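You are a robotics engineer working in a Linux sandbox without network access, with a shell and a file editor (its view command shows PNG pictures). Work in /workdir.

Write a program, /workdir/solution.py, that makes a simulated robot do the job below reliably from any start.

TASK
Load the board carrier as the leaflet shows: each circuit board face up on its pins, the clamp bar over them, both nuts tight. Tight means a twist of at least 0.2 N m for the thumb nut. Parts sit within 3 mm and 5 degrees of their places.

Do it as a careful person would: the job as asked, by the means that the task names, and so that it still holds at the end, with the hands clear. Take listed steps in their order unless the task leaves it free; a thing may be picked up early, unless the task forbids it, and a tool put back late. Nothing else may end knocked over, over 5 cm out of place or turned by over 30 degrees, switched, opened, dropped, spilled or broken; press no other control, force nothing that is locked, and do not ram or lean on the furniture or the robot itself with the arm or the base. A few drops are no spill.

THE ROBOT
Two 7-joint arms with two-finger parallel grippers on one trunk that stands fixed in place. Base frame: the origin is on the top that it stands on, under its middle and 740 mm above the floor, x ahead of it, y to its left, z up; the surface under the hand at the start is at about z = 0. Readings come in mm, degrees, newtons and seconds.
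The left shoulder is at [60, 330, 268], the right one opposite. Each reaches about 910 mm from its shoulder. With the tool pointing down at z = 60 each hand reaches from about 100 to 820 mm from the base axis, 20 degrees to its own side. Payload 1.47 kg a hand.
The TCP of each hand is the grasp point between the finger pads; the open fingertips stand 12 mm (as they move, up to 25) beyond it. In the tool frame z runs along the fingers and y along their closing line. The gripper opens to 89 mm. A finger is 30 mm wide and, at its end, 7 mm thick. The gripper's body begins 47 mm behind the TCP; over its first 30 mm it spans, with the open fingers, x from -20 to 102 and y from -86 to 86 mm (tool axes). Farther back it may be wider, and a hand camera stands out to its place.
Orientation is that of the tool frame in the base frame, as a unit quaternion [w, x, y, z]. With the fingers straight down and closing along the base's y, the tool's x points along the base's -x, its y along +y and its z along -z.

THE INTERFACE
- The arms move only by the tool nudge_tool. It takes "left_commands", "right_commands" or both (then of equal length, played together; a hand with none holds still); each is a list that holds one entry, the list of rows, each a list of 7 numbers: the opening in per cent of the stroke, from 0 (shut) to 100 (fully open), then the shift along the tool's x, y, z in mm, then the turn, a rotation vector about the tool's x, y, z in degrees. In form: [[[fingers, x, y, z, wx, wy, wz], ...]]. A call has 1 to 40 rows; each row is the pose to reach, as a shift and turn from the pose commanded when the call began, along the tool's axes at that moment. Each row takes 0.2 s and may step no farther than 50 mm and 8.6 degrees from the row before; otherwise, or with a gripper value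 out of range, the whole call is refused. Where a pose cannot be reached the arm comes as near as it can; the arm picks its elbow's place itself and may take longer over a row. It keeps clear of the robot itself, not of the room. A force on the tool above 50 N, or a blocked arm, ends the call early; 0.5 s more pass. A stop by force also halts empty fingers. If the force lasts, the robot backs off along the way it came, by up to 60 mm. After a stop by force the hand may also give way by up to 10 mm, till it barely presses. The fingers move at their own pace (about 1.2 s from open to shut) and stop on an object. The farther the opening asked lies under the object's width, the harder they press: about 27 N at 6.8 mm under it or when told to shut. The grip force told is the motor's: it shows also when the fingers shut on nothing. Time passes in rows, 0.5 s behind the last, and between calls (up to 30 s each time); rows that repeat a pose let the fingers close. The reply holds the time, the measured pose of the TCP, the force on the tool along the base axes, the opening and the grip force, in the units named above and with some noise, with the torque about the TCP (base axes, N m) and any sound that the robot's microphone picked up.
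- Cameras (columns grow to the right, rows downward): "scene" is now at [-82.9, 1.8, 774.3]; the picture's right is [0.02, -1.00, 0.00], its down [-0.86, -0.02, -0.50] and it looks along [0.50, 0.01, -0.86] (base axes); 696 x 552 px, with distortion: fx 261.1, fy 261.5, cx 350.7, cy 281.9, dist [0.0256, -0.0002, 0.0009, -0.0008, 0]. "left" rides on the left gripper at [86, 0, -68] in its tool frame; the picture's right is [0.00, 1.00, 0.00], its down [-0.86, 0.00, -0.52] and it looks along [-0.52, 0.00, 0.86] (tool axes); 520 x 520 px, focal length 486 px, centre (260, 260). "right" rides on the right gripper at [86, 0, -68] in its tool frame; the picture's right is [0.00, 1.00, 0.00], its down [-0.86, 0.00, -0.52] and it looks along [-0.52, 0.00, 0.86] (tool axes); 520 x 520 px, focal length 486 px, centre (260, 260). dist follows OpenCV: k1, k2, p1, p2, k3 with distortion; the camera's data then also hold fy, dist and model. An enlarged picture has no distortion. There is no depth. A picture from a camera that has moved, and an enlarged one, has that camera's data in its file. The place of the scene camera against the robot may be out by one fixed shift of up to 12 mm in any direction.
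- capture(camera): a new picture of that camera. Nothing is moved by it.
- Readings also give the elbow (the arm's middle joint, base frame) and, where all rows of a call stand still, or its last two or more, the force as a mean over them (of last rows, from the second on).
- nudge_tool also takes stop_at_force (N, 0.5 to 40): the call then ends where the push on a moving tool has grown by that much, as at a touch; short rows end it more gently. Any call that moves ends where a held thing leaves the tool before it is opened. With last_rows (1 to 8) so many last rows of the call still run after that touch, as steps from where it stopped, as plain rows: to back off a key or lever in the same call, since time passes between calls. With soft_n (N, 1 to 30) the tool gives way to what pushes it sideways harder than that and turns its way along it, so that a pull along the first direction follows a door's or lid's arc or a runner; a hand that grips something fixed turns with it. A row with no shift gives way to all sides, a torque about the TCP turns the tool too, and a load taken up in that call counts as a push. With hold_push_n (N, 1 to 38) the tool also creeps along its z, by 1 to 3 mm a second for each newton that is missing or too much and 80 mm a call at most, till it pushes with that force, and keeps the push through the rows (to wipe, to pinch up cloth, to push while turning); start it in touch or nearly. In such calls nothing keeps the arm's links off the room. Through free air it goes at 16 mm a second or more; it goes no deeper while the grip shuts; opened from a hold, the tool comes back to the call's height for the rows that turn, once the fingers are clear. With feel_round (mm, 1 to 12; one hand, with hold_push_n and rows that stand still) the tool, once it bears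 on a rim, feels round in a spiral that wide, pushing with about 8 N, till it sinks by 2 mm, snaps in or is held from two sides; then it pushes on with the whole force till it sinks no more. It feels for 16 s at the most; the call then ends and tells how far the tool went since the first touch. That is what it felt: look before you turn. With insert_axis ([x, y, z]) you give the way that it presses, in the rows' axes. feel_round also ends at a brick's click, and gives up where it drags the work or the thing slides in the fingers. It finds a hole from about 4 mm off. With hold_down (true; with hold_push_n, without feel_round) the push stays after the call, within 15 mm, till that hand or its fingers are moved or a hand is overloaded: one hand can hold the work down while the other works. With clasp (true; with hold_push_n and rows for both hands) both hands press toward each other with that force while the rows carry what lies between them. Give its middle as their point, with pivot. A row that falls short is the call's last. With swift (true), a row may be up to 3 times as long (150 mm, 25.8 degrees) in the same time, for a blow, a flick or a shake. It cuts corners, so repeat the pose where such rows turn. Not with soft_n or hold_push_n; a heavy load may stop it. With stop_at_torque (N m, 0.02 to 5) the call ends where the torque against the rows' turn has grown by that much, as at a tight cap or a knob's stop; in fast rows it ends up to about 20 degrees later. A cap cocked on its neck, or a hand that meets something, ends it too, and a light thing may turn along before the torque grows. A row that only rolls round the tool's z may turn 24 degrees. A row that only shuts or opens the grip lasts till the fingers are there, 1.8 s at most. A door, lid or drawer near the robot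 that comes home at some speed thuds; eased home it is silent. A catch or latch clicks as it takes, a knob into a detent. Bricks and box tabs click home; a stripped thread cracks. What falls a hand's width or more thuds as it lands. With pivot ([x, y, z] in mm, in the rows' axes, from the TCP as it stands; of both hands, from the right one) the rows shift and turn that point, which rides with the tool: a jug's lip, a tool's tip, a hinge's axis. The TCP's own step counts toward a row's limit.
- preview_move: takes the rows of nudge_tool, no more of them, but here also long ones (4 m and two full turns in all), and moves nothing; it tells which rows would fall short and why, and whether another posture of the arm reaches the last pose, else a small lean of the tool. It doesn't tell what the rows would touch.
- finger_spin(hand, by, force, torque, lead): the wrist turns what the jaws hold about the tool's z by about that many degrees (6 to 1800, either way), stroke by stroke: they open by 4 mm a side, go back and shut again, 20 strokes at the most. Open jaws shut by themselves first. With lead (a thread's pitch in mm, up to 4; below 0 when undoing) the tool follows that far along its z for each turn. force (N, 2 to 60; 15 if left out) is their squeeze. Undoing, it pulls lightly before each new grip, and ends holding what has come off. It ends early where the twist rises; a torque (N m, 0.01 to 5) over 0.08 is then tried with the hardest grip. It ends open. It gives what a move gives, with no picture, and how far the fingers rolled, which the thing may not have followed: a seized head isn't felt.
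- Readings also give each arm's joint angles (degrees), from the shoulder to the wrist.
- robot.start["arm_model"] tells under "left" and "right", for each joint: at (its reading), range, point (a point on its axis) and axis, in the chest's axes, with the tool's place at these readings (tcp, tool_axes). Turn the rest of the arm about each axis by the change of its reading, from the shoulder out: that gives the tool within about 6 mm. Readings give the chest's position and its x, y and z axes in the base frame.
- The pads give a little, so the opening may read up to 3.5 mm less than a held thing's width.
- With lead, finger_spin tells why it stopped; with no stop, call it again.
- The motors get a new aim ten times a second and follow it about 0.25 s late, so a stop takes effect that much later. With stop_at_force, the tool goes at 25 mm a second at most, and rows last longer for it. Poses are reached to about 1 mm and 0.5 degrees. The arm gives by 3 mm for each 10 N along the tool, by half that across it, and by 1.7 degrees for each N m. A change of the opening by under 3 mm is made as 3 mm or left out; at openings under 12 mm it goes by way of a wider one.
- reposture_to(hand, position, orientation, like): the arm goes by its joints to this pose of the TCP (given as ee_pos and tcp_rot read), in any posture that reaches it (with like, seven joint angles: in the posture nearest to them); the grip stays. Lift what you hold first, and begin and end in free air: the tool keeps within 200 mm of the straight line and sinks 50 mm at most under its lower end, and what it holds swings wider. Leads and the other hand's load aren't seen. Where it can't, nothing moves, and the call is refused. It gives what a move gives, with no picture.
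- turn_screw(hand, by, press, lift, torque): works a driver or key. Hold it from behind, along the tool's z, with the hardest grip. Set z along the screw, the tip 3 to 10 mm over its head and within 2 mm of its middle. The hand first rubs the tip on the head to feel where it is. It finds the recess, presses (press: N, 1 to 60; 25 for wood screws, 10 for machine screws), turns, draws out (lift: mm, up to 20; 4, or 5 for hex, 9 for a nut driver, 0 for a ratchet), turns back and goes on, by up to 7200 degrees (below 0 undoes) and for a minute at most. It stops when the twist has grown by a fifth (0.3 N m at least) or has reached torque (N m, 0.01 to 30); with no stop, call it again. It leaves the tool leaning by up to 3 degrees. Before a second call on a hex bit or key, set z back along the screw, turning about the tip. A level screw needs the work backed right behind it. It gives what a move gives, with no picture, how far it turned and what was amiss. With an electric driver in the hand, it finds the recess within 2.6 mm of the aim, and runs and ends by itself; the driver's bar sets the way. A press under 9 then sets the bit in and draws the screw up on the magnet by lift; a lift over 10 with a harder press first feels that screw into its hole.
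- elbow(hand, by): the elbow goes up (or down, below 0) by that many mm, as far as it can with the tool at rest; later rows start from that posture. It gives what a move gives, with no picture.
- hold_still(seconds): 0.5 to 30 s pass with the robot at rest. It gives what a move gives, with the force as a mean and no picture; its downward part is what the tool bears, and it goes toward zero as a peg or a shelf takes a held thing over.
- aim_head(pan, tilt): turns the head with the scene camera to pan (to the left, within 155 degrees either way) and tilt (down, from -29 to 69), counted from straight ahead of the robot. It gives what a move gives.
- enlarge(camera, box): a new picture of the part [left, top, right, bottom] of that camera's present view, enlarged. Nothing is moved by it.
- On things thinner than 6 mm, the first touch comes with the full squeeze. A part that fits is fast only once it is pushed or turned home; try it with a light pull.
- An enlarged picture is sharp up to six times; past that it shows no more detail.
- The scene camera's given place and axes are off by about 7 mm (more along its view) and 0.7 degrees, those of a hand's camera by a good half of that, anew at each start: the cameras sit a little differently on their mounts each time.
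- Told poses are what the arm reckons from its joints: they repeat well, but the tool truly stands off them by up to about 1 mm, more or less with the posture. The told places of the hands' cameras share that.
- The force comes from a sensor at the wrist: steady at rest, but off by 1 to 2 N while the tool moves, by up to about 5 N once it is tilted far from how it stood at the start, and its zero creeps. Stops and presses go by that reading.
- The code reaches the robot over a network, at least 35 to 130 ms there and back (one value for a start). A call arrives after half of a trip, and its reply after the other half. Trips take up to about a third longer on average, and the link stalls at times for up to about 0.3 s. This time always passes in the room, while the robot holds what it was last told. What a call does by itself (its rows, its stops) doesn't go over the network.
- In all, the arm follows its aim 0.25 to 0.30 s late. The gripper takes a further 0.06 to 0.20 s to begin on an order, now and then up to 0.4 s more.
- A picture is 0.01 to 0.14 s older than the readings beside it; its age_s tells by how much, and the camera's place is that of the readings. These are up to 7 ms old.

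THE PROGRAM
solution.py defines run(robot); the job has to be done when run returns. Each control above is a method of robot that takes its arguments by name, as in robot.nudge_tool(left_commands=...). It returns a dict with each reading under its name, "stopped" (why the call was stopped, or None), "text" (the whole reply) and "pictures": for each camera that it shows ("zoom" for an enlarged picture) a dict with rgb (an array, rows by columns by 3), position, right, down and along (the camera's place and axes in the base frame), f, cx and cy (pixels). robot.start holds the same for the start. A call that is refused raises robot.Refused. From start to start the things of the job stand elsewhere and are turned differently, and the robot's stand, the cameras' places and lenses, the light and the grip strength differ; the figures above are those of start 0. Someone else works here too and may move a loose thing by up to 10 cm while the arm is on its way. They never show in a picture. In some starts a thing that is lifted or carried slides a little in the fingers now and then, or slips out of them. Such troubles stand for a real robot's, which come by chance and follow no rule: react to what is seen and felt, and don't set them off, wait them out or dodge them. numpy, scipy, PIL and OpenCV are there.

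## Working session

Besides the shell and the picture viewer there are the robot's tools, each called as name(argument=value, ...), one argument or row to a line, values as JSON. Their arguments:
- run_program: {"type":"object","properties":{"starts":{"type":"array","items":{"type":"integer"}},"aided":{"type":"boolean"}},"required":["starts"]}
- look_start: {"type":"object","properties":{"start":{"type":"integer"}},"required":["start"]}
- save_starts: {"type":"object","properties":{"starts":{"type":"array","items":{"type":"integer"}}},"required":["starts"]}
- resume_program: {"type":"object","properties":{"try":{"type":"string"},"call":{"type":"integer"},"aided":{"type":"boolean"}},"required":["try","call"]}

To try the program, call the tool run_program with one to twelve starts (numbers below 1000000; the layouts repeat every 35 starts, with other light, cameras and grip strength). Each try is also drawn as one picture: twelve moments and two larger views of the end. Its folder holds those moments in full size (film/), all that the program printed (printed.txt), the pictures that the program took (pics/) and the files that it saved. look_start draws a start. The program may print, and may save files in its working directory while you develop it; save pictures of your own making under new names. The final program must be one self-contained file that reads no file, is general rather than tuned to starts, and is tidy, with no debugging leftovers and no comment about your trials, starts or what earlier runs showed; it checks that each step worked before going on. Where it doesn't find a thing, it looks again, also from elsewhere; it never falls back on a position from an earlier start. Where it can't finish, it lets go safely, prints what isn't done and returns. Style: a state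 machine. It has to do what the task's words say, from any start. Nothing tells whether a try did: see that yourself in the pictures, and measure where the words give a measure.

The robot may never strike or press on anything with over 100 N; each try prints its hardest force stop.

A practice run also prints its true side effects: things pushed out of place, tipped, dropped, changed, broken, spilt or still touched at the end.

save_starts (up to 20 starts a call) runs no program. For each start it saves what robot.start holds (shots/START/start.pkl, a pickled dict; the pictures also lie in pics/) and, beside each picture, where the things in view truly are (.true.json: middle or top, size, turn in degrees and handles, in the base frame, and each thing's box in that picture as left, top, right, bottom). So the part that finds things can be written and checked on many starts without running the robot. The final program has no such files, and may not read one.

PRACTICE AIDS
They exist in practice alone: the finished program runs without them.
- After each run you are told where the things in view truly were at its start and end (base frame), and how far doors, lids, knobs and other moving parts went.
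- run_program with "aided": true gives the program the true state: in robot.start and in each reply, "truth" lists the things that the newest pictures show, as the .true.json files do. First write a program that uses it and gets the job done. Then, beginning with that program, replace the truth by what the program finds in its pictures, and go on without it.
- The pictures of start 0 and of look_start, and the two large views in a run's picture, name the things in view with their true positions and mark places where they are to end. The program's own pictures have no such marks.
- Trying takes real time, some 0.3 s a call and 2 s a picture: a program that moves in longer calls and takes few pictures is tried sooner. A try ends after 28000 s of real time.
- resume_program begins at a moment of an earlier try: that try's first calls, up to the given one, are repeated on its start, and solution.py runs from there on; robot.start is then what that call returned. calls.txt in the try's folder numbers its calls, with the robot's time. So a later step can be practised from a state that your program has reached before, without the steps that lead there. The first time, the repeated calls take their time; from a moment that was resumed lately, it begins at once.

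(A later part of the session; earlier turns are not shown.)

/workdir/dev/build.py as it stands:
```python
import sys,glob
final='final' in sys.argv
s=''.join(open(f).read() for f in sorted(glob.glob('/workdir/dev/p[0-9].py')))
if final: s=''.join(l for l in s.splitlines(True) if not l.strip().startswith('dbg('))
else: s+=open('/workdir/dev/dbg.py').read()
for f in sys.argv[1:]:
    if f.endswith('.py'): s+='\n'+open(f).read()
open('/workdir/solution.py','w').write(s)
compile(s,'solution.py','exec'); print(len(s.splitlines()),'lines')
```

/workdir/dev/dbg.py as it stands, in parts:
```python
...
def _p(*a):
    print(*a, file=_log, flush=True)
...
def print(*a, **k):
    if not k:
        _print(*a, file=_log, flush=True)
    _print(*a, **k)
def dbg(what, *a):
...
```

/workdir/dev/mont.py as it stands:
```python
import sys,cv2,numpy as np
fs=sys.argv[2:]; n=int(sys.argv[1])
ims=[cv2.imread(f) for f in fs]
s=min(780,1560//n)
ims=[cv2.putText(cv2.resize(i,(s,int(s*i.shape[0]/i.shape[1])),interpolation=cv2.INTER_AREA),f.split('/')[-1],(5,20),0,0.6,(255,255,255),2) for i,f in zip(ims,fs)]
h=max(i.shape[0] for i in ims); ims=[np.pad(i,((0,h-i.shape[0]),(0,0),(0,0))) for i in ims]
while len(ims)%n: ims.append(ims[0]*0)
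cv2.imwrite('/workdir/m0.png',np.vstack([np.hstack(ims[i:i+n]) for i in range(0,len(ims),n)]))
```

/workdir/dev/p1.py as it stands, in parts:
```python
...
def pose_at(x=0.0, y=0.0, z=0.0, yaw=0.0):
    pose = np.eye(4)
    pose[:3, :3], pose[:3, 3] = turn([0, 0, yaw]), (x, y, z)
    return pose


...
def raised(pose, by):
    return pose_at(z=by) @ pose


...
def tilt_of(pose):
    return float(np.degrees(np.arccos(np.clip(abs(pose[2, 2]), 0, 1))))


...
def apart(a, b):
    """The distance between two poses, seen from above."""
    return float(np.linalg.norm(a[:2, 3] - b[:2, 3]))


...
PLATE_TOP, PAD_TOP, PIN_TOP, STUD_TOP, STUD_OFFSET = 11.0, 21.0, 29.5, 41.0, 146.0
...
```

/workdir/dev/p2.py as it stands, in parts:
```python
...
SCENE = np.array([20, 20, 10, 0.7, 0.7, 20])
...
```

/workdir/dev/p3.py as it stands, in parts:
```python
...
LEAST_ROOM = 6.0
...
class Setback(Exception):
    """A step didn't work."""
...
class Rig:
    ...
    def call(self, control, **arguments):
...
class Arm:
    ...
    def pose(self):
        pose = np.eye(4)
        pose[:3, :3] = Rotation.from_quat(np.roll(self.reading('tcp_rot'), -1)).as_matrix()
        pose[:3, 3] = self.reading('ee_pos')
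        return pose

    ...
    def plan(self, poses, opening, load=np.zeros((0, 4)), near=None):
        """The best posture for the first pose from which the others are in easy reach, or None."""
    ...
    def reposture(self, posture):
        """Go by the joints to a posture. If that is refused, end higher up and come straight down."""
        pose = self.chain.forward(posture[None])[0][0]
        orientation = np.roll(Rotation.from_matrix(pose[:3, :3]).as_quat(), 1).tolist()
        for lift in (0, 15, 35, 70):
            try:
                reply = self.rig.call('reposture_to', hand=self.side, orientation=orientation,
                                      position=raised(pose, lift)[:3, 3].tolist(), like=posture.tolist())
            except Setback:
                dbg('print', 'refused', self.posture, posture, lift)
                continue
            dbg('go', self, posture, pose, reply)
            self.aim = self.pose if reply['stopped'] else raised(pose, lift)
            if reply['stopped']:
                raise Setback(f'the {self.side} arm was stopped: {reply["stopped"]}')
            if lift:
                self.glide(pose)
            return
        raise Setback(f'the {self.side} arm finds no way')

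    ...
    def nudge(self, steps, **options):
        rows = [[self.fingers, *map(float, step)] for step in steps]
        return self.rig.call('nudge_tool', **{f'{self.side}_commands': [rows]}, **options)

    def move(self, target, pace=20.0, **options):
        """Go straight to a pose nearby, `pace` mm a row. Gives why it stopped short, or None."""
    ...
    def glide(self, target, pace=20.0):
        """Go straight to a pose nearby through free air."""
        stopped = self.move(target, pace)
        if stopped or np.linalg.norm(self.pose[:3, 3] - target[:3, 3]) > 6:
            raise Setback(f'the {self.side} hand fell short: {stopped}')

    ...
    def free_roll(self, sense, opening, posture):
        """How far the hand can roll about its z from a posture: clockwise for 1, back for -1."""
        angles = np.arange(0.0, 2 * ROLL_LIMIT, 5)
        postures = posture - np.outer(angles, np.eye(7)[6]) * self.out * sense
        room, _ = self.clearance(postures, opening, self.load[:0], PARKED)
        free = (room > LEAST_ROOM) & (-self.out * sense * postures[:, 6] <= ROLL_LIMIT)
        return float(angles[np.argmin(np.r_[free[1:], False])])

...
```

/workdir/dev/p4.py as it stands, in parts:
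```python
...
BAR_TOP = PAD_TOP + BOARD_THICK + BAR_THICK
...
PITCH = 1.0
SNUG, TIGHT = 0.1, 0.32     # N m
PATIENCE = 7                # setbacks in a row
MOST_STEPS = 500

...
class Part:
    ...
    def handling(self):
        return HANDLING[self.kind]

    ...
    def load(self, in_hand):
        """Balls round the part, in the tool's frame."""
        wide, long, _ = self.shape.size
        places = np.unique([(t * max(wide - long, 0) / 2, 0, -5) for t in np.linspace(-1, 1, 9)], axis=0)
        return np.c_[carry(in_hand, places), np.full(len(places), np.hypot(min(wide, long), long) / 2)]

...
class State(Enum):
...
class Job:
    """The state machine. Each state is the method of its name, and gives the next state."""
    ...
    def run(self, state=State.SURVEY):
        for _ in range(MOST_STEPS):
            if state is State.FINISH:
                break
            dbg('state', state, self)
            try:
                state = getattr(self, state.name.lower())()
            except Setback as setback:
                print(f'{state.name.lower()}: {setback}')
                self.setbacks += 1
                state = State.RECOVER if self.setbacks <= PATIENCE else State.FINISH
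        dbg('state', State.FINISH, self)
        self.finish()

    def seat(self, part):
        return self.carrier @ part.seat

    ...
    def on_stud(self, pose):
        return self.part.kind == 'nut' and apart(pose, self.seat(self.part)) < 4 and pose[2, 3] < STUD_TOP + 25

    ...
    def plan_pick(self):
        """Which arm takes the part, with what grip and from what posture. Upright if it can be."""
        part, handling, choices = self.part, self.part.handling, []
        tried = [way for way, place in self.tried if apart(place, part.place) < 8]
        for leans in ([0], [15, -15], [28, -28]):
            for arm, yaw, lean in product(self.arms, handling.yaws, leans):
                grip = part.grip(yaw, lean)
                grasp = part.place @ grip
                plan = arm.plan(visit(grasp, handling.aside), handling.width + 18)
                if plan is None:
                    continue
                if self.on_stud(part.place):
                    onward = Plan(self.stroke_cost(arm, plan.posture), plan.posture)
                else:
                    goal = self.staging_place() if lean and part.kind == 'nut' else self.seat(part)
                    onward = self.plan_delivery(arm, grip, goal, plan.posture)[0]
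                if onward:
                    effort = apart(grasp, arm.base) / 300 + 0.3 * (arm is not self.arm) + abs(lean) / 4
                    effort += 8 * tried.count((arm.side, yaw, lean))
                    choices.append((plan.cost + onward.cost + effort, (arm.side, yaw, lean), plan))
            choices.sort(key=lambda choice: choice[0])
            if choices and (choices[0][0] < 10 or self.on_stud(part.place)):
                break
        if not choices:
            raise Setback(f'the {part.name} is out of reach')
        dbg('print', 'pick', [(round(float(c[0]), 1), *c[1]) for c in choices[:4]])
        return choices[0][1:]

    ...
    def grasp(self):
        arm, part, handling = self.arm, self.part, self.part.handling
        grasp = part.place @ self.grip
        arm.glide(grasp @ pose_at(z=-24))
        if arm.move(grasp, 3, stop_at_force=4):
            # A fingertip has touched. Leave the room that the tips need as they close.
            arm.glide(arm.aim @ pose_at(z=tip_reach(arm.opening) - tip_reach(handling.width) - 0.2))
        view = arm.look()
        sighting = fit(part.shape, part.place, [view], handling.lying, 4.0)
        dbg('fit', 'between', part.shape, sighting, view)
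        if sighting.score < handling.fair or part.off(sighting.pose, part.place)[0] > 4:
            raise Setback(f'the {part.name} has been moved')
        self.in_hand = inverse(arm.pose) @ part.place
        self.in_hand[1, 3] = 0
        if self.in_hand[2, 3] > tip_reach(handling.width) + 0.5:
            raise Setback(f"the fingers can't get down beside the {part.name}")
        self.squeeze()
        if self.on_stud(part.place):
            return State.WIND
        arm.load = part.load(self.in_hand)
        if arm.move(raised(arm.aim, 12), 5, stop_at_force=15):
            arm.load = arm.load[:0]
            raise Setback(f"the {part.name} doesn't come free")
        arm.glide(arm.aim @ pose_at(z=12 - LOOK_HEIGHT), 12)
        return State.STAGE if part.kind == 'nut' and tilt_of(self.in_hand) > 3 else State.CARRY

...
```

```bash
cd /workdir; ls runs/022_start46 | grep -v "pkl\|jpg"; ls runs/022_start46/*.jpg | tail -32 | xargs -n1 basename | tr '\n' ' '; sed -n 603,660p runs/022_start46/log.txt | cut -c1-200
```

```text
calls.txt
film
film.png
log.txt
pics
printed.txt
solution.py
v097_left_nut.jpg v100_scene_carrier.jpg v102_right_nut.jpg v103_right_nut.jpg v104_left_nut.jpg v107_scene_carrier.jpg v109_right_nut.jpg v110_right_nut.jpg v111_right_nut.jpg v112_left_nut.jpg v115_scene_carrier.jpg v117_right_nut.jpg v118_right_nut.jpg v119_right_nut.jpg v120_left_nut.jpg v123_scene_carrier.jpg v125_right_nut.jpg v126_right_nut.jpg v127_right_nut.jpg v128_right_nut.jpg v129_left_nut.jpg v132_scene_carrier.jpg v134_right_nut.jpg v135_right_nut.jpg v136_right_nut.jpg v137_left_nut.jpg v140_scene_carrier.jpg v142_right_nut.jpg v143_right_nut.jpg v144_right_nut.jpg v145_right_nut.jpg v146_left_nut.jpg hunt: the second nut isn't seen anywhere
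STATE RECOVER second nut t=621 call 414
STATE SURVEY second nut t=621 call 414
   go left [493. 254. 478.] q [ 70.   0. -60.  75.   0. 105.   0.] dq 17.5 err [-0.18 -0.28  0.02  0.01  0.12 -0.24] 
   fit carrier v100_scene [296.55  79.95   9.61] yaw -85.88 tilt 0.03 score 0.98 seen 1.00
STATE LOCATE second nut t=624 call 419
   found [('nut', 304, 236, 0, 1.0)]
STATE CHOOSE second nut t=624 call 419
STATE HUNT second nut t=624 call 419
   grip 89.0 -> 88.7 0.0 F [-0.1 -0.3 -0.4] 
   go right [276. -49. 210.] q [ 54. -21.  -1. 141.  -0.  60. -32.] dq 1.7 err [ 0.08 -0.32 -0.2  -0.08 -0.08  0.11] 
   move [275.5 -48.6 210. ] err [-0.21  0.    0.2   0.16 -0.01  0.27] F [-0.2 -0.2 -0.3] T [ 0.04 -0.04  0.01] o 88.7  
   fit nut v102_right [ 182.86 -193.73   12.21] yaw -0.00 tilt 0.00 score 0.56 seen 1.00
   grip 89.0 -> 88.7 0.0 F [-0.1 -0.2 -0.4] 
   go right [ 250. -225.  210.] q [ 29. -55.   0. 161.   0.  74.  34.] dq 0.7 err [ 0.13  0.31  0.4  -0.   -0.11  0.27] 
   move [ 249.7 -225.   210. ] err [ 0.2   0.08 -0.2  -0.01 -0.23  0.05] F [-0.3  0.  -0.6] T [ 0.   -0.06  0.01] o 88.7  
   fit nut v103_right [ 189.15 -190.85   17.49] yaw -0.00 tilt 0.00 score 0.63 seen 1.00
STATE APPROACH second nut t=633 call 427
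   pick [(-0.6, 'left', 210, 0), (-0.4, 'left', 240, 0), (-0.4, 'left', 180, 0), (-0.1, 'left', 150, 0)]
   grip 44 -> 44.0 0.1 F [ 0.5 -0.1 -0.7] 
   go right [ 493. -254.  478.] q [ 70.   0. -60.  75.   0. 105.   0.] dq 5.7 err [-0.17  0.1   0.15  0.11 -0.1   0.13] 
   go left [ 189. -191.   91.] q [ 76.  22.  -0. 111.   0.  46. 106.] dq 0.4 err [-0.35  0.02 -0.03  0.22  0.06  0.08] 
   move [ 189.4 -190.9   91.5] err [-0.19 -0.2   0.03  0.11  0.03  0.08] F [ 0.7  0.1 -0.5] T [-0.01  0.1   0.  ] o 44.0  
   fit nut v104_left [ 186.61 -192.06   16.  ] yaw 0.00 tilt 0.00 score 0.30 seen 1.00
approach: the second nut isn't where it was
STATE RECOVER second nut t=644 call 432
   move [ 189.4 -190.9  110. ] err [-0.19  0.2   0.4   0.11  0.03  0.08] F [ 0.8 -0.1 -0.9] T [ 0.02  0.1  -0.01] o 44.0  
STATE SURVEY second nut t=645 call 433
   go left [493. 254. 478.] q [ 70.   0. -60.  75.   0. 105.   0.] dq 13.5 err [-0.22 -0.48 -0.18 -0.11  0.13 -0.13] 
   fit carrier v107_scene [296.57  80.05   9.55] yaw -85.88 tilt 0.03 score 0.98 seen 1.00
STATE LOCATE second nut t=648 call 438
   found [('nut', 304, 236, 0, 1.0)]
STATE CHOOSE second nut t=648 call 438
STATE HUNT second nut t=648 call 438
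   grip 89.0 -> 88.7 0.0 F [ 0.1 -0.3 -0.4] 
   go right [ 169. -114.  210.] q [ 66. -48.  -2. 158.  -2.  70. -40.] dq 1.0 err [ 0.03 -0.05  0.2   0.02 -0.16  0.14] 
   move [ 168.8 -113.6  210. ] err [ 0.24  0.21  0.2   0.09 -0.07  0.14] F [ 0.2  0.  -0.3] T [0.01 0.02 0.01] o 88.7  
   fit nut v109_right [ 186.92 -195.45    6.82] yaw -0.00 tilt 0.00 score 0.57 seen 1.00
   grip 89.0 -> 88.7 0.1 F [ 0.1  0.1 -0.3] 
   go right [ 149. -141.  210.] q [ 65. -57.  -0. 162.  -0.  75. -40.] dq 0.2 err [-0.26 -0.48  0.4   0.   -0.    0.14] 
   move [ 149.3 -140.7  210. ] err [-0.2  -0.17 -0.2   0.09 -0.07  0.14] F [-0.2 -0.4 -0.8] T [ 0.06 -0.03  0.01] o 88.7  
   fit nut v110_right [ 186.78 -190.26   14.66] yaw -0.00 tilt 0.00 score 0.52 seen 1.00
   grip 89.0 -> 88.7 0.0 F [-0.2 -0.2 -0.6] 
   go right [210.  41. 210.] q [ 68. -12.   0. 133.   0.  59.   8.] dq 2.7 err [ 0.08  0.3   0.3  -0.04 -0.16  0.1 ] 
   move [210.   41.3 210. ] err [ 0.2  -0.48 -0.2  -0.04 -0.16  0.  ] F [-0.2 -0.2 -0.7] T [ 0.03 -0.04  0.01] o 88.7  
   fit nut v111_right [ 183.3  -198.12   12.21] yaw -0.00 tilt 0.00 score 0.67 seen 1.00
STATE APPROACH second nut t=661 call 450
   pick [(-0.5, 'left', 210, 0), (-0.4, 'left', 240, 0), (-0.4, 'left', 180, 0), (0.9, 'left', 120, 0)]
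   grip 44 -> 44.0 0.2 F [ 0.5  0.2 -0.7] 
   go right [ 493. -254.  478.] q [ 70.   0. -60.  75.   0. 105.   0.] dq 14.4 err [ 0.14 -1.67 -0.25  0.11 -0.1  -0.1 ] 
   go left [ 183. -198.   86.] q [ 79.  24.  -2. 110.   1.  46. 106.] dq 0.5 err [ 0.02  0.31  0.38 -0.06  0.23 -0.03] 
   move [ 183.2 -198.1   85.7] err [ 0.17 -0.16 -0.48 -0.06  0.23 -0.03] F [ 0.6 -0.1 -0.9] T [ 0.02  0.07 -0.01] o 44.0  
   fit nut v112_left [ 182.45 -195.71    8.1 ] yaw 0.01 tilt 0.01 score 0.25 seen 1.00
approach: the second nut isn't where it was
STATE RECOVER second nut t=672 call 455
   move [ 183.2 -198.1  110. ] err [-0.23  0.44 -0.3  -0.14  0.09 -0.03] F [ 0.9 -0.1 -0.9] T [ 0.03  0.11 -0.01] o 44.0  
STATE SURVEY second nut t=673 call 456
   go left [493. 254. 478.] q [ 70.   0. -60.  75.   0. 105.   0.] dq 12.0 err [-0.   -0.41 -0.68 -0.13 -0.1  -0.24] 
```

```bash
cd /workdir; python dev/mont.py 3 runs/022_start46/v079_right_nut.jpg runs/022_start46/v103_right_nut.jpg runs/022_start46/v104_left_nut.jpg runs/022_start46/v112_left_nut.jpg runs/022_start46/v062_left_nut.jpg runs/022_start44/v065_right_nut.jpg
```

```text
(no output)
```

View /workdir/m0.png

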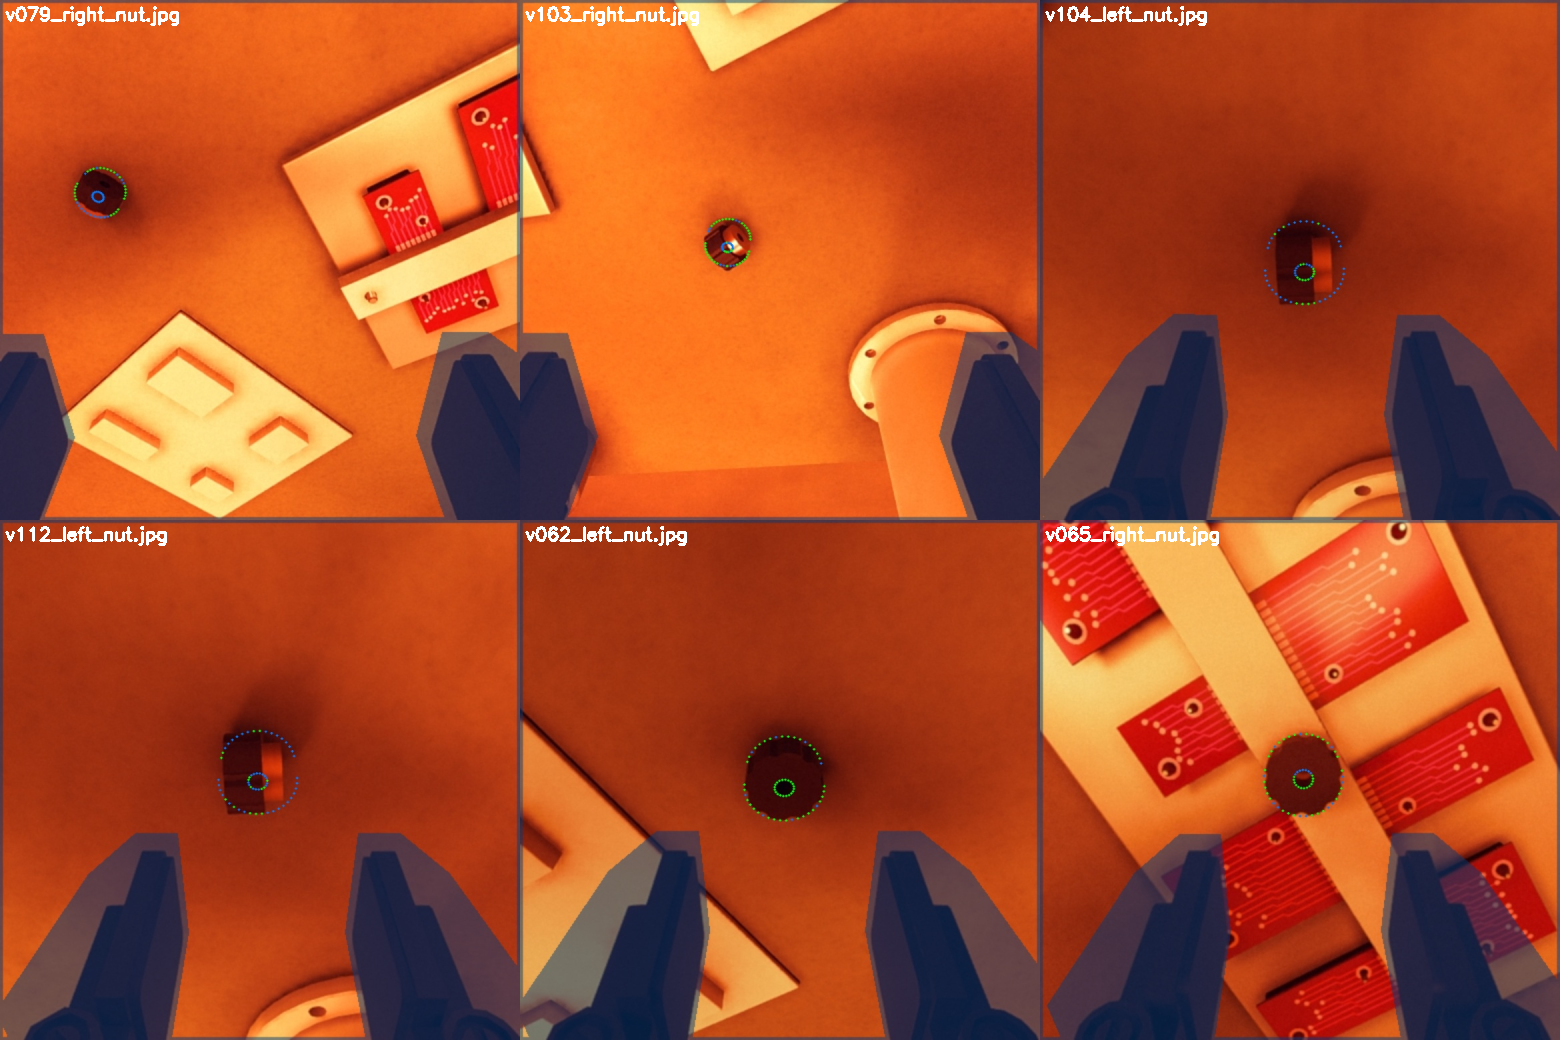

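```bash
cd /workdir; nproc; free -g | head -2; sed -n 70,78p runs/022_start46/calls.txt | cut -c1-300; grep -h -B3 -A3 "refused" runs/022_start44/log.txt | cut -c1-200 | head -30; grep -c refused runs/022*/log.txt runs/019*/log.txt;  n=$(grep -n "no room" runs/022_start61/log.txt | head -1 | cut -d: -f1); sed -n "$((n-12)),$((n+12))p" runs/022_start61/log.txt | cut -c1-230
```

```text
2
               total        used        free      shared  buff/cache   available
Mem:               3           0           3           0           0           3
70 122.5 s nudge_tool
71 123.9 s nudge_tool
72 125.5 s nudge_tool
73 128.8 s reposture_to
74 131.9 s reposture_to
75 135.3 s reposture_to
76 136.4 s hold_still
77 136.4 s capture
78 138.0 s nudge_tool
   move [ 454.4 -350.1   47.4] err [-0.16 -0.   -0.26  0.11 -0.23  0.03] F [-0.3  0.3 -0.8] T [-0.03 -0.09  0.  ] o 34.0  
   move [ 431.8 -350.3   89.7] err [-0.03  0.28  0.16  0.11 -0.23  0.03] F [-0.2  0.9 -0.9] T [-0.1  -0.08 -0.02] o 34.0  
STATE CARRY small board on pad 8 t=270 call 175
   refused [  5.4 -10.8 -15.5 169.5 -19.4  -6.8   8.9] [  8.25  -7.85  33.09 137.15  -5.32  62.75 -92.  ] 0
   refused [  5.4 -10.8 -15.5 169.5 -19.4  -6.8   8.9] [  8.25  -7.85  33.09 137.15  -5.32  62.75 -92.  ] 15
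   refused [  5.4 -10.8 -15.5 169.5 -19.4  -6.8   8.9] [  8.25  -7.85  33.09 137.15  -5.32  62.75 -92.  ] 35
   refused [  5.4 -10.8 -15.5 169.5 -19.4  -6.8   8.9] [  8.25  -7.85  33.09 137.15  -5.32  62.75 -92.  ] 70
carry: the right arm finds no way
STATE RECOVER small board on pad 8 t=270 call 175
   move [ 431.8 -350.3  110. ] err [-0.43  0.28  0.3   0.11 -0.09  0.03] F [-0.5  0.5 -0.8] T [-0.05 -0.11 -0.01] o 34.0  
runs/022_start35/log.txt:0
runs/022_start40/log.txt:0
runs/022_start41/log.txt:0
runs/022_start44/log.txt:4
runs/022_start46/log.txt:4
runs/022_start61/log.txt:0
runs/019_start37/log.txt:0
runs/019_start6/log.txt:4
   grip 35 -> 35.6 0.1 F [ 0.5 -1.2 -1.5] 
   roll -55 [112.  -64.   66.7] tilt 0.49 o 35.6 0.1 F [ 0.5 -1.2 -1.4] T [0.19 0.07 0.  ] q [  78.  -21.    2.  169.    1.   32. -149.] 
   grip 17 -> 25.2 27.2 F [ 0.6 -1.4 -1.3] 
   roll 55 [112.5 -65.4  66.6] tilt 0.26 o 25.2 27.5 F [ 1.3 -4.4  0.1] T [0.26 0.02 0.02] q [ 68. -21.  12. 168.   8.  33. -98.] 
   grip 35 -> 35.3 0.1 F [ 0.6 -1.3 -1.5] 
   roll -55 [112.  -64.1  66.5] tilt 0.41 o 35.3 0.1 F [ 0.6 -1.3 -1.5] T [0.21 0.08 0.  ] q [  78.  -21.    1.  168.    1.   32. -149.] 
   grip 17 -> 26.5 22.6 F [ 1.5 -2.  -1. ] 
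   roll 55 [112.1 -65.1  66.6] tilt 0.26 o 26.5 22.4 F [ 1.6 -5.1  0.6] T [0.3  0.02 0.  ] q [ 69. -21.  12. 168.   8.  33. -98.] 
   grip 35 -> 35.3 0.1 F [ 0.5 -1.4 -1.2] 
   roll -55 [112.2 -64.1  65.6] tilt 0.41 o 35.3 0.1 F [ 0.6 -1.3 -1.4] T [0.2  0.08 0.  ] q [  78.  -21.    1.  168.    1.   32. -149.] 
   grip 17 -> 26.8 23.9 F [ 1.7 -2.3 -0.9] 
   grip 35 -> 34.7 0.0 F [ 0.6 -1.2 -1.3] 
wind: there is no room to turn the second nut
STATE RECOVER second nut t=773 call 476
   move [112.1 -64.2 110. ] err [-0.07 -0.25  0.3  -0.07 -0.14  0.09] F [ 0.5 -1.5 -1.4] T [0.23 0.07 0.  ] o 34.7  
STATE SURVEY second nut t=774 call 477
   go right [ 493. -254.  478.] q [ 70.   0. -60.  75.   0. 105.   0.] dq 8.7 err [-0.48  0.03  0.02  0.24 -0.09  0.01] 
   fit carrier v074_scene [255.   -35.37  10.  ] yaw -167.96 tilt 0.15 score 0.96 seen 1.00
STATE LOCATE second nut t=778 call 482
   found [('nut', 121, -69, 0, 1.0), ('nut', 422, -6, 0, 1.0)]
STATE CHOOSE second nut t=778 call 482
STATE APPROACH second nut t=778 call 482
   pick [(3.0, 'left', 150, 0), (3.0, 'right', 150, 0), (3.2, 'left', 120, 0), (3.3, 'right', 120, 0)]
   grip 44 -> 43.6 0.1 F [-0.3 -0.4  0.4] 
   go left [121. -69.  92.] q [ 38.   1.  43. 141.  -1.  38.  52.] dq 49.7 err [-0.14  0.55  0.66  0.22 -0.05  0.14] 
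```

```bash
cd /workdir; python - <<'E'
import json
t=json.load(open('shots/0/pics/000_scene.true.json')) if __import__('os').path.exists('shots/0/pics/000_scene.true.json') else None
import glob
print(glob.glob('shots/0/*'),glob.glob('shots/0/pics/*'))
for x in (t if isinstance(t,list) else t.get('things',t)): print(x)
E
cat dev/x7.py; cat dev/load.py; cat dev/reg.py | head -40
```

```text
['shots/0/start.pkl', 'shots/0/pics'] ['shots/0/pics/000_scene.png', 'shots/0/pics/000_left.json', 'shots/0/pics/000_left.png', 'shots/0/pics/000_scene.json', 'shots/0/pics/000_scene.true.json', 'shots/0/pics/000_right.true.json', 'shots/0/pics/000_right.png', 'shots/0/pics/000_left.true.json', 'shots/0/pics/000_right.json']
{'name': 'board carrier', 'centre': [325.0, -30.0, 20.0], 'size': [320.0, 184.0, 41.0], 'yaw': -81.0, 'tilt': 0, 'foot_top_z': [0.0, 41.0], 'box': [308, 266, 414, 328]}
{'name': 'narrow circuit board', 'centre': [352.0, 340.0, 16.0], 'size': [34.0, 72.0, 2.0], 'yaw': -68.0, 'tilt': 0, 'foot_top_z': [15.0, 17.0], 'box': [239, 273, 254, 294]}
{'name': 'large circuit board', 'centre': [384.0, -288.0, 16.0], 'size': [50.0, 72.0, 2.0], 'yaw': -117.0, 'tilt': 0, 'foot_top_z': [15.0, 17.0], 'box': [425, 269, 447, 292]}
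{'name': 'small circuit board', 'centre': [263.0, 305.0, 16.0], 'size': [34.0, 50.0, 2.0], 'yaw': -68.0, 'tilt': 0, 'foot_top_z': [15.0, 17.0], 'box': [245, 300, 258, 318]}
{'name': 'square circuit board', 'centre': [383.0, 262.0, 16.0], 'size': [50.0, 50.0, 2.0], 'yaw': -68.0, 'tilt': 0, 'foot_top_z': [15.0, 17.0], 'box': [263, 268, 281, 284]}
{'name': 'square circuit board', 'centre': [469.0, -331.0, 16.0], 'size': [50.0, 50.0, 2.0], 'yaw': 63.0, 'tilt': 0, 'foot_top_z': [15.0, 17.0], 'box': [436, 251, 454, 267]}
{'name': 'narrow circuit board', 'centre': [345.0, -362.0, 16.0], 'size': [34.0, 72.0, 2.0], 'yaw': 63.0, 'tilt': 0, 'foot_top_z': [15.0, 17.0], 'box': [453, 280, 469, 301]}
{'name': 'large circuit board', 'centre': [294.0, 227.0, 16.0], 'size': [50.0, 72.0, 2.0], 'yaw': 112.0, 'tilt': 0, 'foot_top_z': [15.0, 17.0], 'box': [268, 288, 289, 312]}
{'name': 'small circuit board', 'centre': [431.0, -406.0, 16.0], 'size': [34.0, 50.0, 2.0], 'yaw': 63.0, 'tilt': 0, 'foot_top_z': [15.0, 17.0], 'box': [462, 262, 475, 276]}
{'name': 'clamp bar', 'centre': [473.0, -31.0, 6.0], 'size': [320.0, 28.0, 12.0], 'yaw': -91.0, 'tilt': 0, 'foot_top_z': [0.0, 12.0], 'box': [314, 252, 405, 263]}
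{'name': 'thumb nut', 'centre': [532.0, 242.0, 9.0], 'size': [27.0, 27.0, 18.0], 'yaw': 94.0, 'tilt': 0, 'foot_top_z': [0.0, 18.0], 'box': [281, 238, 289, 246]}
{'name': 'thumb nut', 'centre': [523.0, -158.0, 9.0], 'size': [27.0, 27.0, 18.0], 'yaw': -129.0, 'tilt': 0, 'foot_top_z': [0.0, 18.0], 'box': [391, 243, 399, 251]}
{'name': 'board rest', 'centre': [407.0, -347.0, 8.0], 'size': [170.0, 190.0, 15.0], 'yaw': -117.0, 'tilt': 0, 'foot_top_z': [0.0, 15.0], 'box': [418, 247, 483, 309]}
{'name': 'board rest', 'centre': [323.0, 284.0, 8.0], 'size': [170.0, 190.0, 15.0], 'yaw': -68.0, 'tilt': 0, 'foot_top_z': [0.0, 15.0], 'box': [231, 263, 296, 329]}
{'name': 'leaflet', 'centre': [662.0, -39.0, 133.0], 'size': [420.0, 193.0, 265.0], 'yaw': -91.0, 'tilt': 0, 'foot_top_z': [0.0, 265.0], 'box': [303, 145, 433, 240]}
def run(robot):
    job=Job(robot); job.run()
    if not all(n.tight for n in job.nuts): return
    for nut in job.nuts:
        job.part=nut; nut.place=job.seat(nut); job.tried=[]
        try:
            job.approach(); job.grasp()
            _p('UNDO',nut.name,'free',job.free_twist,'gripped',job.arm.reading('ft_torque'))
            for k in range(10):
                job.arm.roll(-2); _p('   UNDO',job.arm.reading('ft_torque')[2]-job.free_twist)
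            job.let_go()
        except Setback as e: _p(e)
import os,pickle,json,time,glob
here=os.path.dirname(os.path.abspath(__file__))
def dbg(*a,**k): pass
for _f in sorted(glob.glob(here+'/p[0-9].py')):
    exec(compile(open(_f).read(),_f,'exec'))
def pk(f): return pickle.load(open(f,'rb'))
def truth(s): return json.load(open(f'/workdir/shots/{s}/pics/000_scene.true.json'))['things']
np.set_printoptions(precision=2,suppress=True,linewidth=150)
def loadview(f):
    d=pk(f); v=View(d['picture']); v.camera=d['camera']; v.picture=d['picture']
    v.clear=np.unpackbits(d['clear'])[:v.clear.size].reshape(v.clear.shape).copy(); return v
def overlay(shape,pose,v,scale=1.5):
    im=np.asarray(v.picture['rgb']).copy(); im[v.clear==0]=im[v.clear==0]//2+np.array([0,30,60],np.uint8)
    im=cv2.resize(im,None,fx=scale,fy=scale)
    pts,_,off,found=v.match(shape.edges,pose,0.7)
    for p,o,f in zip(v.project(pts),off,found):
        cv2.circle(im,tuple(int(x) for x in ((p+0.5)*scale-0.5)*8),10,(0,255,0) if f and abs(o)<1.5 else (0,120,255),-1,cv2.LINE_AA,3)
    return im[...,::-1]
import sys,re; sys.path.insert(0,'/workdir/dev')
from off import *
def cases(runs):
    for run in runs:
        call=None
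        for line in open(f'/workdir/runs/{run}/log.txt'):
            m=re.match(r'STATE (\w+) .* call (\d+)',line)
            if m: state,call=m.group(1),int(m.group(2)); first=True; continue
            m=re.match(r'   fit (\w+) (v\d+_(left|right)) ',line)
            if m and first and state in('APPROACH','GRASP','INSERT','VERIFY'):
                first=False
                d=pk(f'/workdir/runs/{run}/job{call:03d}.pkl')
                if d['state']!=state and not (state=='APPROACH' and d['state'] in('CHOOSE',)): continue
                part=Part(**d['parts'][d['part']]); v=loadview(f'/workdir/runs/{run}/{m.group(2)}.pkl'); v.name=m.group(2)
                exp=d['arms'][d['arm']]['aim']@d['in_hand'] if state=='INSERT' else part.place
                yield run,state,part,v,exp,d
```

```bash
cd /workdir; cp -r dev dev_ctx4; python - <<'E'
import re
def sub(f,a,b,n=1):
    s=open(f).read(); assert s.count(a)>=1,(f,a); open(f,'w').write(s.replace(a,b) if n==0 else s.replace(a,b,n))
p2,p3,p4='dev/p2.py','dev/p3.py','dev/p4.py'
# A: on stud, lift limit
sub(p4,"""        return self.part.kind == 'nut' and apart(pose, self.seat(self.part)) < 4 and pose[2, 3] < STUD_TOP + 25""",
"""        return (self.part.kind == 'nut' and apart(pose, self.seat(self.part)) < 9
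                and tilt_of(pose) < 10 and BAR_TOP + 12 < pose[2, 3] < STUD_TOP + 25)""")
sub(p4,"arm.move(raised(arm.aim, 12), 5, stop_at_force=15)","arm.move(raised(arm.aim, 12), 5, stop_at_force=7)")
# B: lean for nuts only for the pick's sake
sub(p4,"""                    choices.append((plan.cost + onward.cost + effort, (arm.side, yaw, lean), plan))
            choices.sort(key=lambda choice: choice[0])
            if choices and (choices[0][0] < 10 or self.on_stud(part.place)):
                break""",
"""                    choices.append((plan.cost + onward.cost + effort, (arm.side, yaw, lean), plan))
            choices.sort(key=lambda choice: choice[0])
            if choices and (choices[0][0] < 10 or self.on_stud(part.place)):
                break
            if part.kind == 'nut' and any(plan.cost < 8 for _, _, plan in choices):
                break""")
sub(p3,"free = (room > LEAST_ROOM) &","free = (room > min(LEAST_ROOM, room[0] - 0.2)) &")
sub(p3,"""            except Setback:
                dbg('print', 'refused', self.posture, posture, lift)""","""            except Setback as refusal:
                dbg('print', 'refused', self.posture, posture, lift, refusal)""")
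sub(p4,"SNUG, TIGHT = 0.1, 0.32 ","SNUG, TIGHT = 0.1, 0.42 ")
sub(p4,"MOST_STEPS = 500","MOST_TIME = 2400.0")
sub(p4,"""        for _ in range(MOST_STEPS):
            if state is State.FINISH:
                break
""","""        while state is not State.FINISH and self.rig.readings['clock'] < MOST_TIME:
""")
E
cat > dev/x8.py <<'E'
# practice: drop every part once on its way, see how it lands and whether it is taken up again
def run(robot):
    job=Job(robot); rng=np.random.default_rng(int(abs(robot.start['left_ee_pos'][0])*1000)); dropped=set()
    old=job.carry
    def truth(tag):
        r=job.rig.call('capture',camera='scene')
        t=r.get('truth') or []
        if isinstance(t,dict): t=t.get('scene',t); t=t.get('things',t) if isinstance(t,dict) else t
        for x in t:
            if x['name'] not in('leaflet','board rest') and (x.get('tilt',0)>1 or x['foot_top_z'][0] not in (15,21,22,20) ): _p('   TRUTH',tag,x['name'],x['centre'],x.get('yaw'),x.get('tilt'),x['foot_top_z'])
    def carry():
        part,arm=job.part,job.arm
        if part.name in dropped: return old()
        dropped.add(part.name)
        way=job.seat(part)[:3,3]-arm.aim[:3,3]; way[2]=0
        t=rng.uniform(0.05,0.9); n=np.linalg.norm(way)
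        try:
            arm.glide(pose_at(*(way*t))@raised(arm.aim,rng.uniform(5,40)),30)
        except Setback as e: _p(e)
        d=arm.aim[:3,:3].T@(way/n*rng.uniform(10,30))
        arm.fingers=min(100,(part.handling.width+8)/.89)
        arm.nudge([[*(d*k),0,0,0] for k in (1,2,3)]); arm.aim=arm.pose
        _p('DROPPED',part.name,arm.pose[:3,3],'t',t)
        job.just_dropped=True
        raise Setback('dropped')
    job.carry=carry
    old_loc=job.locate
    def locate():
        if getattr(job,'just_dropped',0):
            job.just_dropped=False
            try: truth('')
            except Exception as e: _p('no truth',repr(e))
        return old_loc()
    job.locate=locate
    old_choose=job.choose
    def choose():
        if job.setbacks>=4 and job.part: _p('GIVE UP',job.part.name); job.parts.remove(job.part); job.part=None; job.setbacks=0; job.tried=[]; job.misses=[]
        if job.rig.readings['clock']>480 or all(p.done for p in job.parts if p in job.boards): return State.FINISH
        return old_choose()
    job.choose=choose
    old_hunt=job.hunt
    def hunt():
        job.setbacks=4; _p('NOT FOUND BY SCENE'); return State.CHOOSE
    job.hunt=hunt
    job.run()
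E
python dev/build.py dev/x8.py
```

```text
1596 lines
```

run_program(
  starts=[0,1,4,37],
  aided=true,
)

```text
start 0: the program ran to its end; ended at 494 s after 236 calls; force stops 0; side effects: none; picture: runs/023_start0/film.png
truly, at the start (base frame, mm): board carrier middle [325.0, -30.0, 20.0], turned -81.0 degrees; narrow circuit board middle [352.0, 340.0, 16.0], turned -68.0 degrees; large circuit board middle [384.0, -288.0, 16.0], turned -117.0 degrees; small circuit board middle [263.0, 305.0, 16.0], turned -68.0 degrees; square circuit board middle [383.0, 262.0, 16.0], turned -68.0 degrees; square circuit board middle [469.0, -331.0, 16.0], turned 63.0 degrees; narrow circuit board middle [345.0, -362.0, 16.0], turned 63.0 degrees; large circuit board middle [294.0, 227.0, 16.0], turned 112.0 degrees; small circuit board middle [431.0, -406.0, 16.0], turned 63.0 degrees; clamp bar middle [473.0, -31.0, 6.0], turned -91.0 degrees; thumb nut middle [532.0, 242.0, 9.0], turned 94.0 degrees; thumb nut middle [523.0, -158.0, 9.0], turned -129.0 degrees; board rest middle [407.0, -347.0, 8.0], turned -117.0 degrees; board rest middle [323.0, 284.0, 8.0], turned -68.0 degrees; leaflet middle [662.0, -39.0, 133.0], turned -91.0 degrees
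truly, at the end (base frame, mm): board carrier middle [325.0, -30.0, 20.0], turned -81.0 degrees; narrow circuit board middle [347.0, 117.0, 11.0], turned -83.0 degrees; large circuit board middle [385.0, -227.0, 4.0], turned -116.0 degrees; small circuit board middle [305.0, 156.0, 1.0], turned -54.0 degrees; square circuit board middle [403.0, -78.0, 18.0], turned -105.0 degrees; square circuit board middle [469.0, -331.0, 16.0], turned 63.0 degrees; narrow circuit board middle [345.0, -362.0, 16.0], turned 63.0 degrees; large circuit board middle [294.0, 227.0, 16.0], turned 112.0 degrees; small circuit board middle [431.0, -406.0, 16.0], turned 63.0 degrees; clamp bar middle [473.0, -31.0, 6.0], turned -91.0 degrees; thumb nut middle [532.0, 242.0, 9.0], turned 94.0 degrees; thumb nut middle [523.0, -158.0, 9.0], turned -129.0 degrees
carry: dropped
grasp: the narrow board on pad 1 isn't between the fingers
grasp: the fingers can't get down beside the narrow board on pad 1
grasp: the fingers can't get down beside the narrow board on pad 1
carry: dropped
grasp: the fingers can't get down beside the large board on pad 2
grasp: the fingers can't get down beside the large board on pad 2
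grasp: the fingers can't get down beside the large board on pad 2
carry: dropped
grasp: the small board on pad 3 has been moved
grasp: the fingers can't get down beside the small board on pad 3
grasp: the small board on pad 3 has been moved
carry: dropped
Not done: the square board on pad 4 isn't in place; the square board on pad 5 isn't in place; the narrow board on pad 6 isn't in place; the large board on pad 7 isn't in place; the small board on pad 8 isn't in place; the clamp bar isn't in place; the first nut isn't in place; the second nut isn't in place

start 1: the program ran to its end; ended at 485 s after 237 calls; force stops 0; side effects: none; picture: runs/023_start1/film.png
truly, at the start (base frame, mm): board carrier middle [303.0, -35.0, 20.0], turned 77.0 degrees; narrow circuit board middle [381.0, 338.0, 16.0], turned -86.0 degrees; large circuit board middle [211.0, -280.0, 16.0], turned -91.0 degrees; small circuit board middle [285.0, 331.0, 16.0], turned -86.0 degrees; square circuit board middle [387.0, 254.0, 16.0], turned -86.0 degrees; square circuit board middle [307.0, -283.0, 16.0], turned 89.0 degrees; narrow circuit board middle [209.0, -364.0, 16.0], turned 89.0 degrees; large circuit board middle [291.0, 247.0, 16.0], turned 94.0 degrees; small circuit board middle [305.0, -367.0, 16.0], turned 89.0 degrees; clamp bar middle [463.0, -53.0, 6.0], turned -89.0 degrees; thumb nut middle [516.0, -99.0, 9.0], turned 78.0 degrees; thumb nut middle [498.0, -366.0, 9.0], turned 175.0 degrees; board rest middle [258.0, -323.0, 8.0], turned -91.0 degrees; leaflet middle [668.0, 1.0, 133.0], turned -91.0 degrees; board rest middle [336.0, 293.0, 8.0], turned -86.0 degrees
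truly, at the end (base frame, mm): board carrier middle [303.0, -35.0, 20.0], turned 77.0 degrees; narrow circuit board middle [287.0, 31.0, 22.0], turned -85.0 degrees; large circuit board middle [223.0, -176.0, 12.0], turned -71.0 degrees; small circuit board middle [281.0, 36.0, 23.0], turned -86.0 degrees; square circuit board middle [345.0, 170.0, 1.0], turned -88.0 degrees; square circuit board middle [308.0, -233.0, 4.0], turned 88.0 degrees; narrow circuit board middle [209.0, -364.0, 16.0], turned 89.0 degrees; large circuit board middle [291.0, 247.0, 16.0], turned 94.0 degrees; small circuit board middle [305.0, -367.0, 16.0], turned 89.0 degrees; clamp bar middle [463.0, -53.0, 6.0], turned -89.0 degrees; thumb nut middle [516.0, -99.0, 9.0], turned 78.0 degrees; thumb nut middle [498.0, -366.0, 9.0], turned 175.0 degrees
carry: dropped
grasp: the fingers can't get down beside the narrow board on pad 1
grasp: the fingers can't get down beside the narrow board on pad 1
grasp: the fingers can't get down beside the narrow board on pad 1
carry: dropped
carry: dropped
carry: dropped
grasp: the fingers can't get down beside the square board on pad 4
grasp: the fingers can't get down beside the square board on pad 4
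grasp: the fingers can't get down beside the square board on pad 4
carry: dropped
grasp: the fingers can't get down beside the square board on pad 5
grasp: the fingers can't get down beside the square board on pad 5
Not done: the square board on pad 5 isn't in place; the narrow board on pad 6 isn't in place; the large board on pad 7 isn't in place; the small board on pad 8 isn't in place; the clamp bar isn't in place; the first nut isn't in place; the second nut isn't in place

start 4: the program ran to its end; ended at 356 s after 196 calls; force stops 0; side effects: none; picture: runs/023_start4/film.png
truly, at the start (base frame, mm): board carrier middle [291.0, 187.0, 20.0], turned -87.0 degrees; narrow circuit board middle [433.0, 544.0, 16.0], turned -91.0 degrees; large circuit board middle [203.0, -67.0, 16.0], turned -124.0 degrees; small circuit board middle [337.0, 546.0, 16.0], turned -91.0 degrees; square circuit board middle [431.0, 460.0, 16.0], turned -91.0 degrees; square circuit board middle [282.0, -122.0, 16.0], turned 56.0 degrees; narrow circuit board middle [155.0, -137.0, 16.0], turned 56.0 degrees; large circuit board middle [335.0, 462.0, 16.0], turned 89.0 degrees; small circuit board middle [234.0, -191.0, 16.0], turned 56.0 degrees; clamp bar middle [463.0, 208.0, 6.0], turned -90.0 degrees; thumb nut middle [619.0, 403.0, 9.0], turned 15.0 degrees; thumb nut middle [504.0, -28.0, 9.0], turned 18.0 degrees; leaflet middle [662.0, 52.0, 133.0], turned -89.0 degrees; board rest middle [384.0, 503.0, 8.0], turned -91.0 degrees; board rest middle [219.0, -129.0, 8.0], turned -124.0 degrees
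truly, at the end (base frame, mm): board carrier middle [291.0, 187.0, 20.0], turned -87.0 degrees; narrow circuit board middle [396.0, 454.0, 17.0], turned -98.0 degrees; large circuit board middle [269.0, 74.0, 28.0], turned -119.0 degrees; small circuit board middle [327.0, 265.0, 16.0], turned 93.0 degrees; square circuit board middle [431.0, 460.0, 16.0], turned -91.0 degrees; square circuit board middle [269.0, 84.0, 32.0], turned 51.0 degrees; narrow circuit board middle [193.0, -7.0, 5.0], turned 66.0 degrees; large circuit board middle [335.0, 462.0, 16.0], turned 89.0 degrees; small circuit board middle [252.0, -47.0, 4.0], turned 55.0 degrees; clamp bar middle [463.0, 208.0, 6.0], turned -90.0 degrees; thumb nut middle [619.0, 403.0, 9.0], turned 15.0 degrees; thumb nut middle [504.0, -28.0, 9.0], turned 18.0 degrees
carry: dropped
carry: dropped
carry: dropped
carry: dropped
carry: dropped
grasp: the fingers can't get down beside the narrow board on pad 6
grasp: the fingers can't get down beside the narrow board on pad 6
grasp: the fingers can't get down beside the narrow board on pad 6
approach: the large board on pad 7 isn't where it was
carry: dropped
Not done: the clamp bar isn't in place; the first nut isn't in place; the second nut isn't in place

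start 37: the program ran to its end; ended at 503 s after 256 calls; force stops 0; side effects: none; picture: runs/023_start37/film.png
truly, at the start (base frame, mm): board carrier middle [292.0, -9.0, 20.0], turned -92.0 degrees; narrow circuit board middle [332.0, 302.0, 16.0], turned -90.0 degrees; large circuit board middle [186.0, -331.0, 16.0], turned -59.0 degrees; small circuit board middle [236.0, 302.0, 16.0], turned -90.0 degrees; square circuit board middle [332.0, 218.0, 16.0], turned -90.0 degrees; square circuit board middle [269.0, -282.0, 16.0], turned 121.0 degrees; narrow circuit board middle [229.0, -403.0, 16.0], turned 121.0 degrees; large circuit board middle [236.0, 218.0, 16.0], turned 90.0 degrees; small circuit board middle [312.0, -354.0, 16.0], turned 121.0 degrees; clamp bar middle [472.0, -96.0, 6.0], turned 89.0 degrees; thumb nut middle [348.0, 413.0, 9.0], turned 153.0 degrees; thumb nut middle [441.0, -294.0, 9.0], turned 113.0 degrees; leaflet middle [615.0, -39.0, 133.0], turned -91.0 degrees; board rest middle [284.0, 260.0, 8.0], turned -90.0 degrees; board rest middle [249.0, -343.0, 8.0], turned -59.0 degrees
truly, at the end (base frame, mm): board carrier middle [292.0, -9.0, 20.0], turned -92.0 degrees; narrow circuit board middle [334.0, 266.0, 5.0], turned -89.0 degrees; large circuit board middle [294.0, -76.0, 26.0], turned -59.0 degrees; small circuit board middle [297.0, 159.0, 8.0], turned 90.0 degrees; square circuit board middle [350.0, 144.0, 11.0], turned -101.0 degrees; square circuit board middle [268.0, -246.0, 11.0], turned 119.0 degrees; narrow circuit board middle [229.0, -403.0, 16.0], turned 121.0 degrees; large circuit board middle [236.0, 218.0, 16.0], turned 90.0 degrees; small circuit board middle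 [312.0, -354.0, 16.0], turned 121.0 degrees; clamp bar middle [472.0, -96.0, 6.0], turned 89.0 degrees; thumb nut middle [348.0, 413.0, 9.0], turned 153.0 degrees; thumb nut middle [441.0, -294.0, 9.0], turned 113.0 degrees
carry: dropped
grasp: the fingers can't get down beside the narrow board on pad 1
grasp: the fingers can't get down beside the narrow board on pad 1
grasp: the fingers can't get down beside the narrow board on pad 1
carry: dropped
carry: dropped
carry: dropped
grasp: the fingers can't get down beside the square board on pad 4
grasp: the fingers can't get down beside the square board on pad 4
grasp: the fingers can't get down beside the square board on pad 4
carry: dropped
grasp: the fingers can't get down beside the square board on pad 5
grasp: the fingers can't get down beside the square board on pad 5
grasp: the fingers can't get down beside the square board on pad 5
Not done: the narrow board on pad 6 isn't in place; the large board on pad 7 isn't in place; the small board on pad 8 isn't in place; the clamp bar isn't in place; the first nut isn't in place; the second nut isn't in place
```

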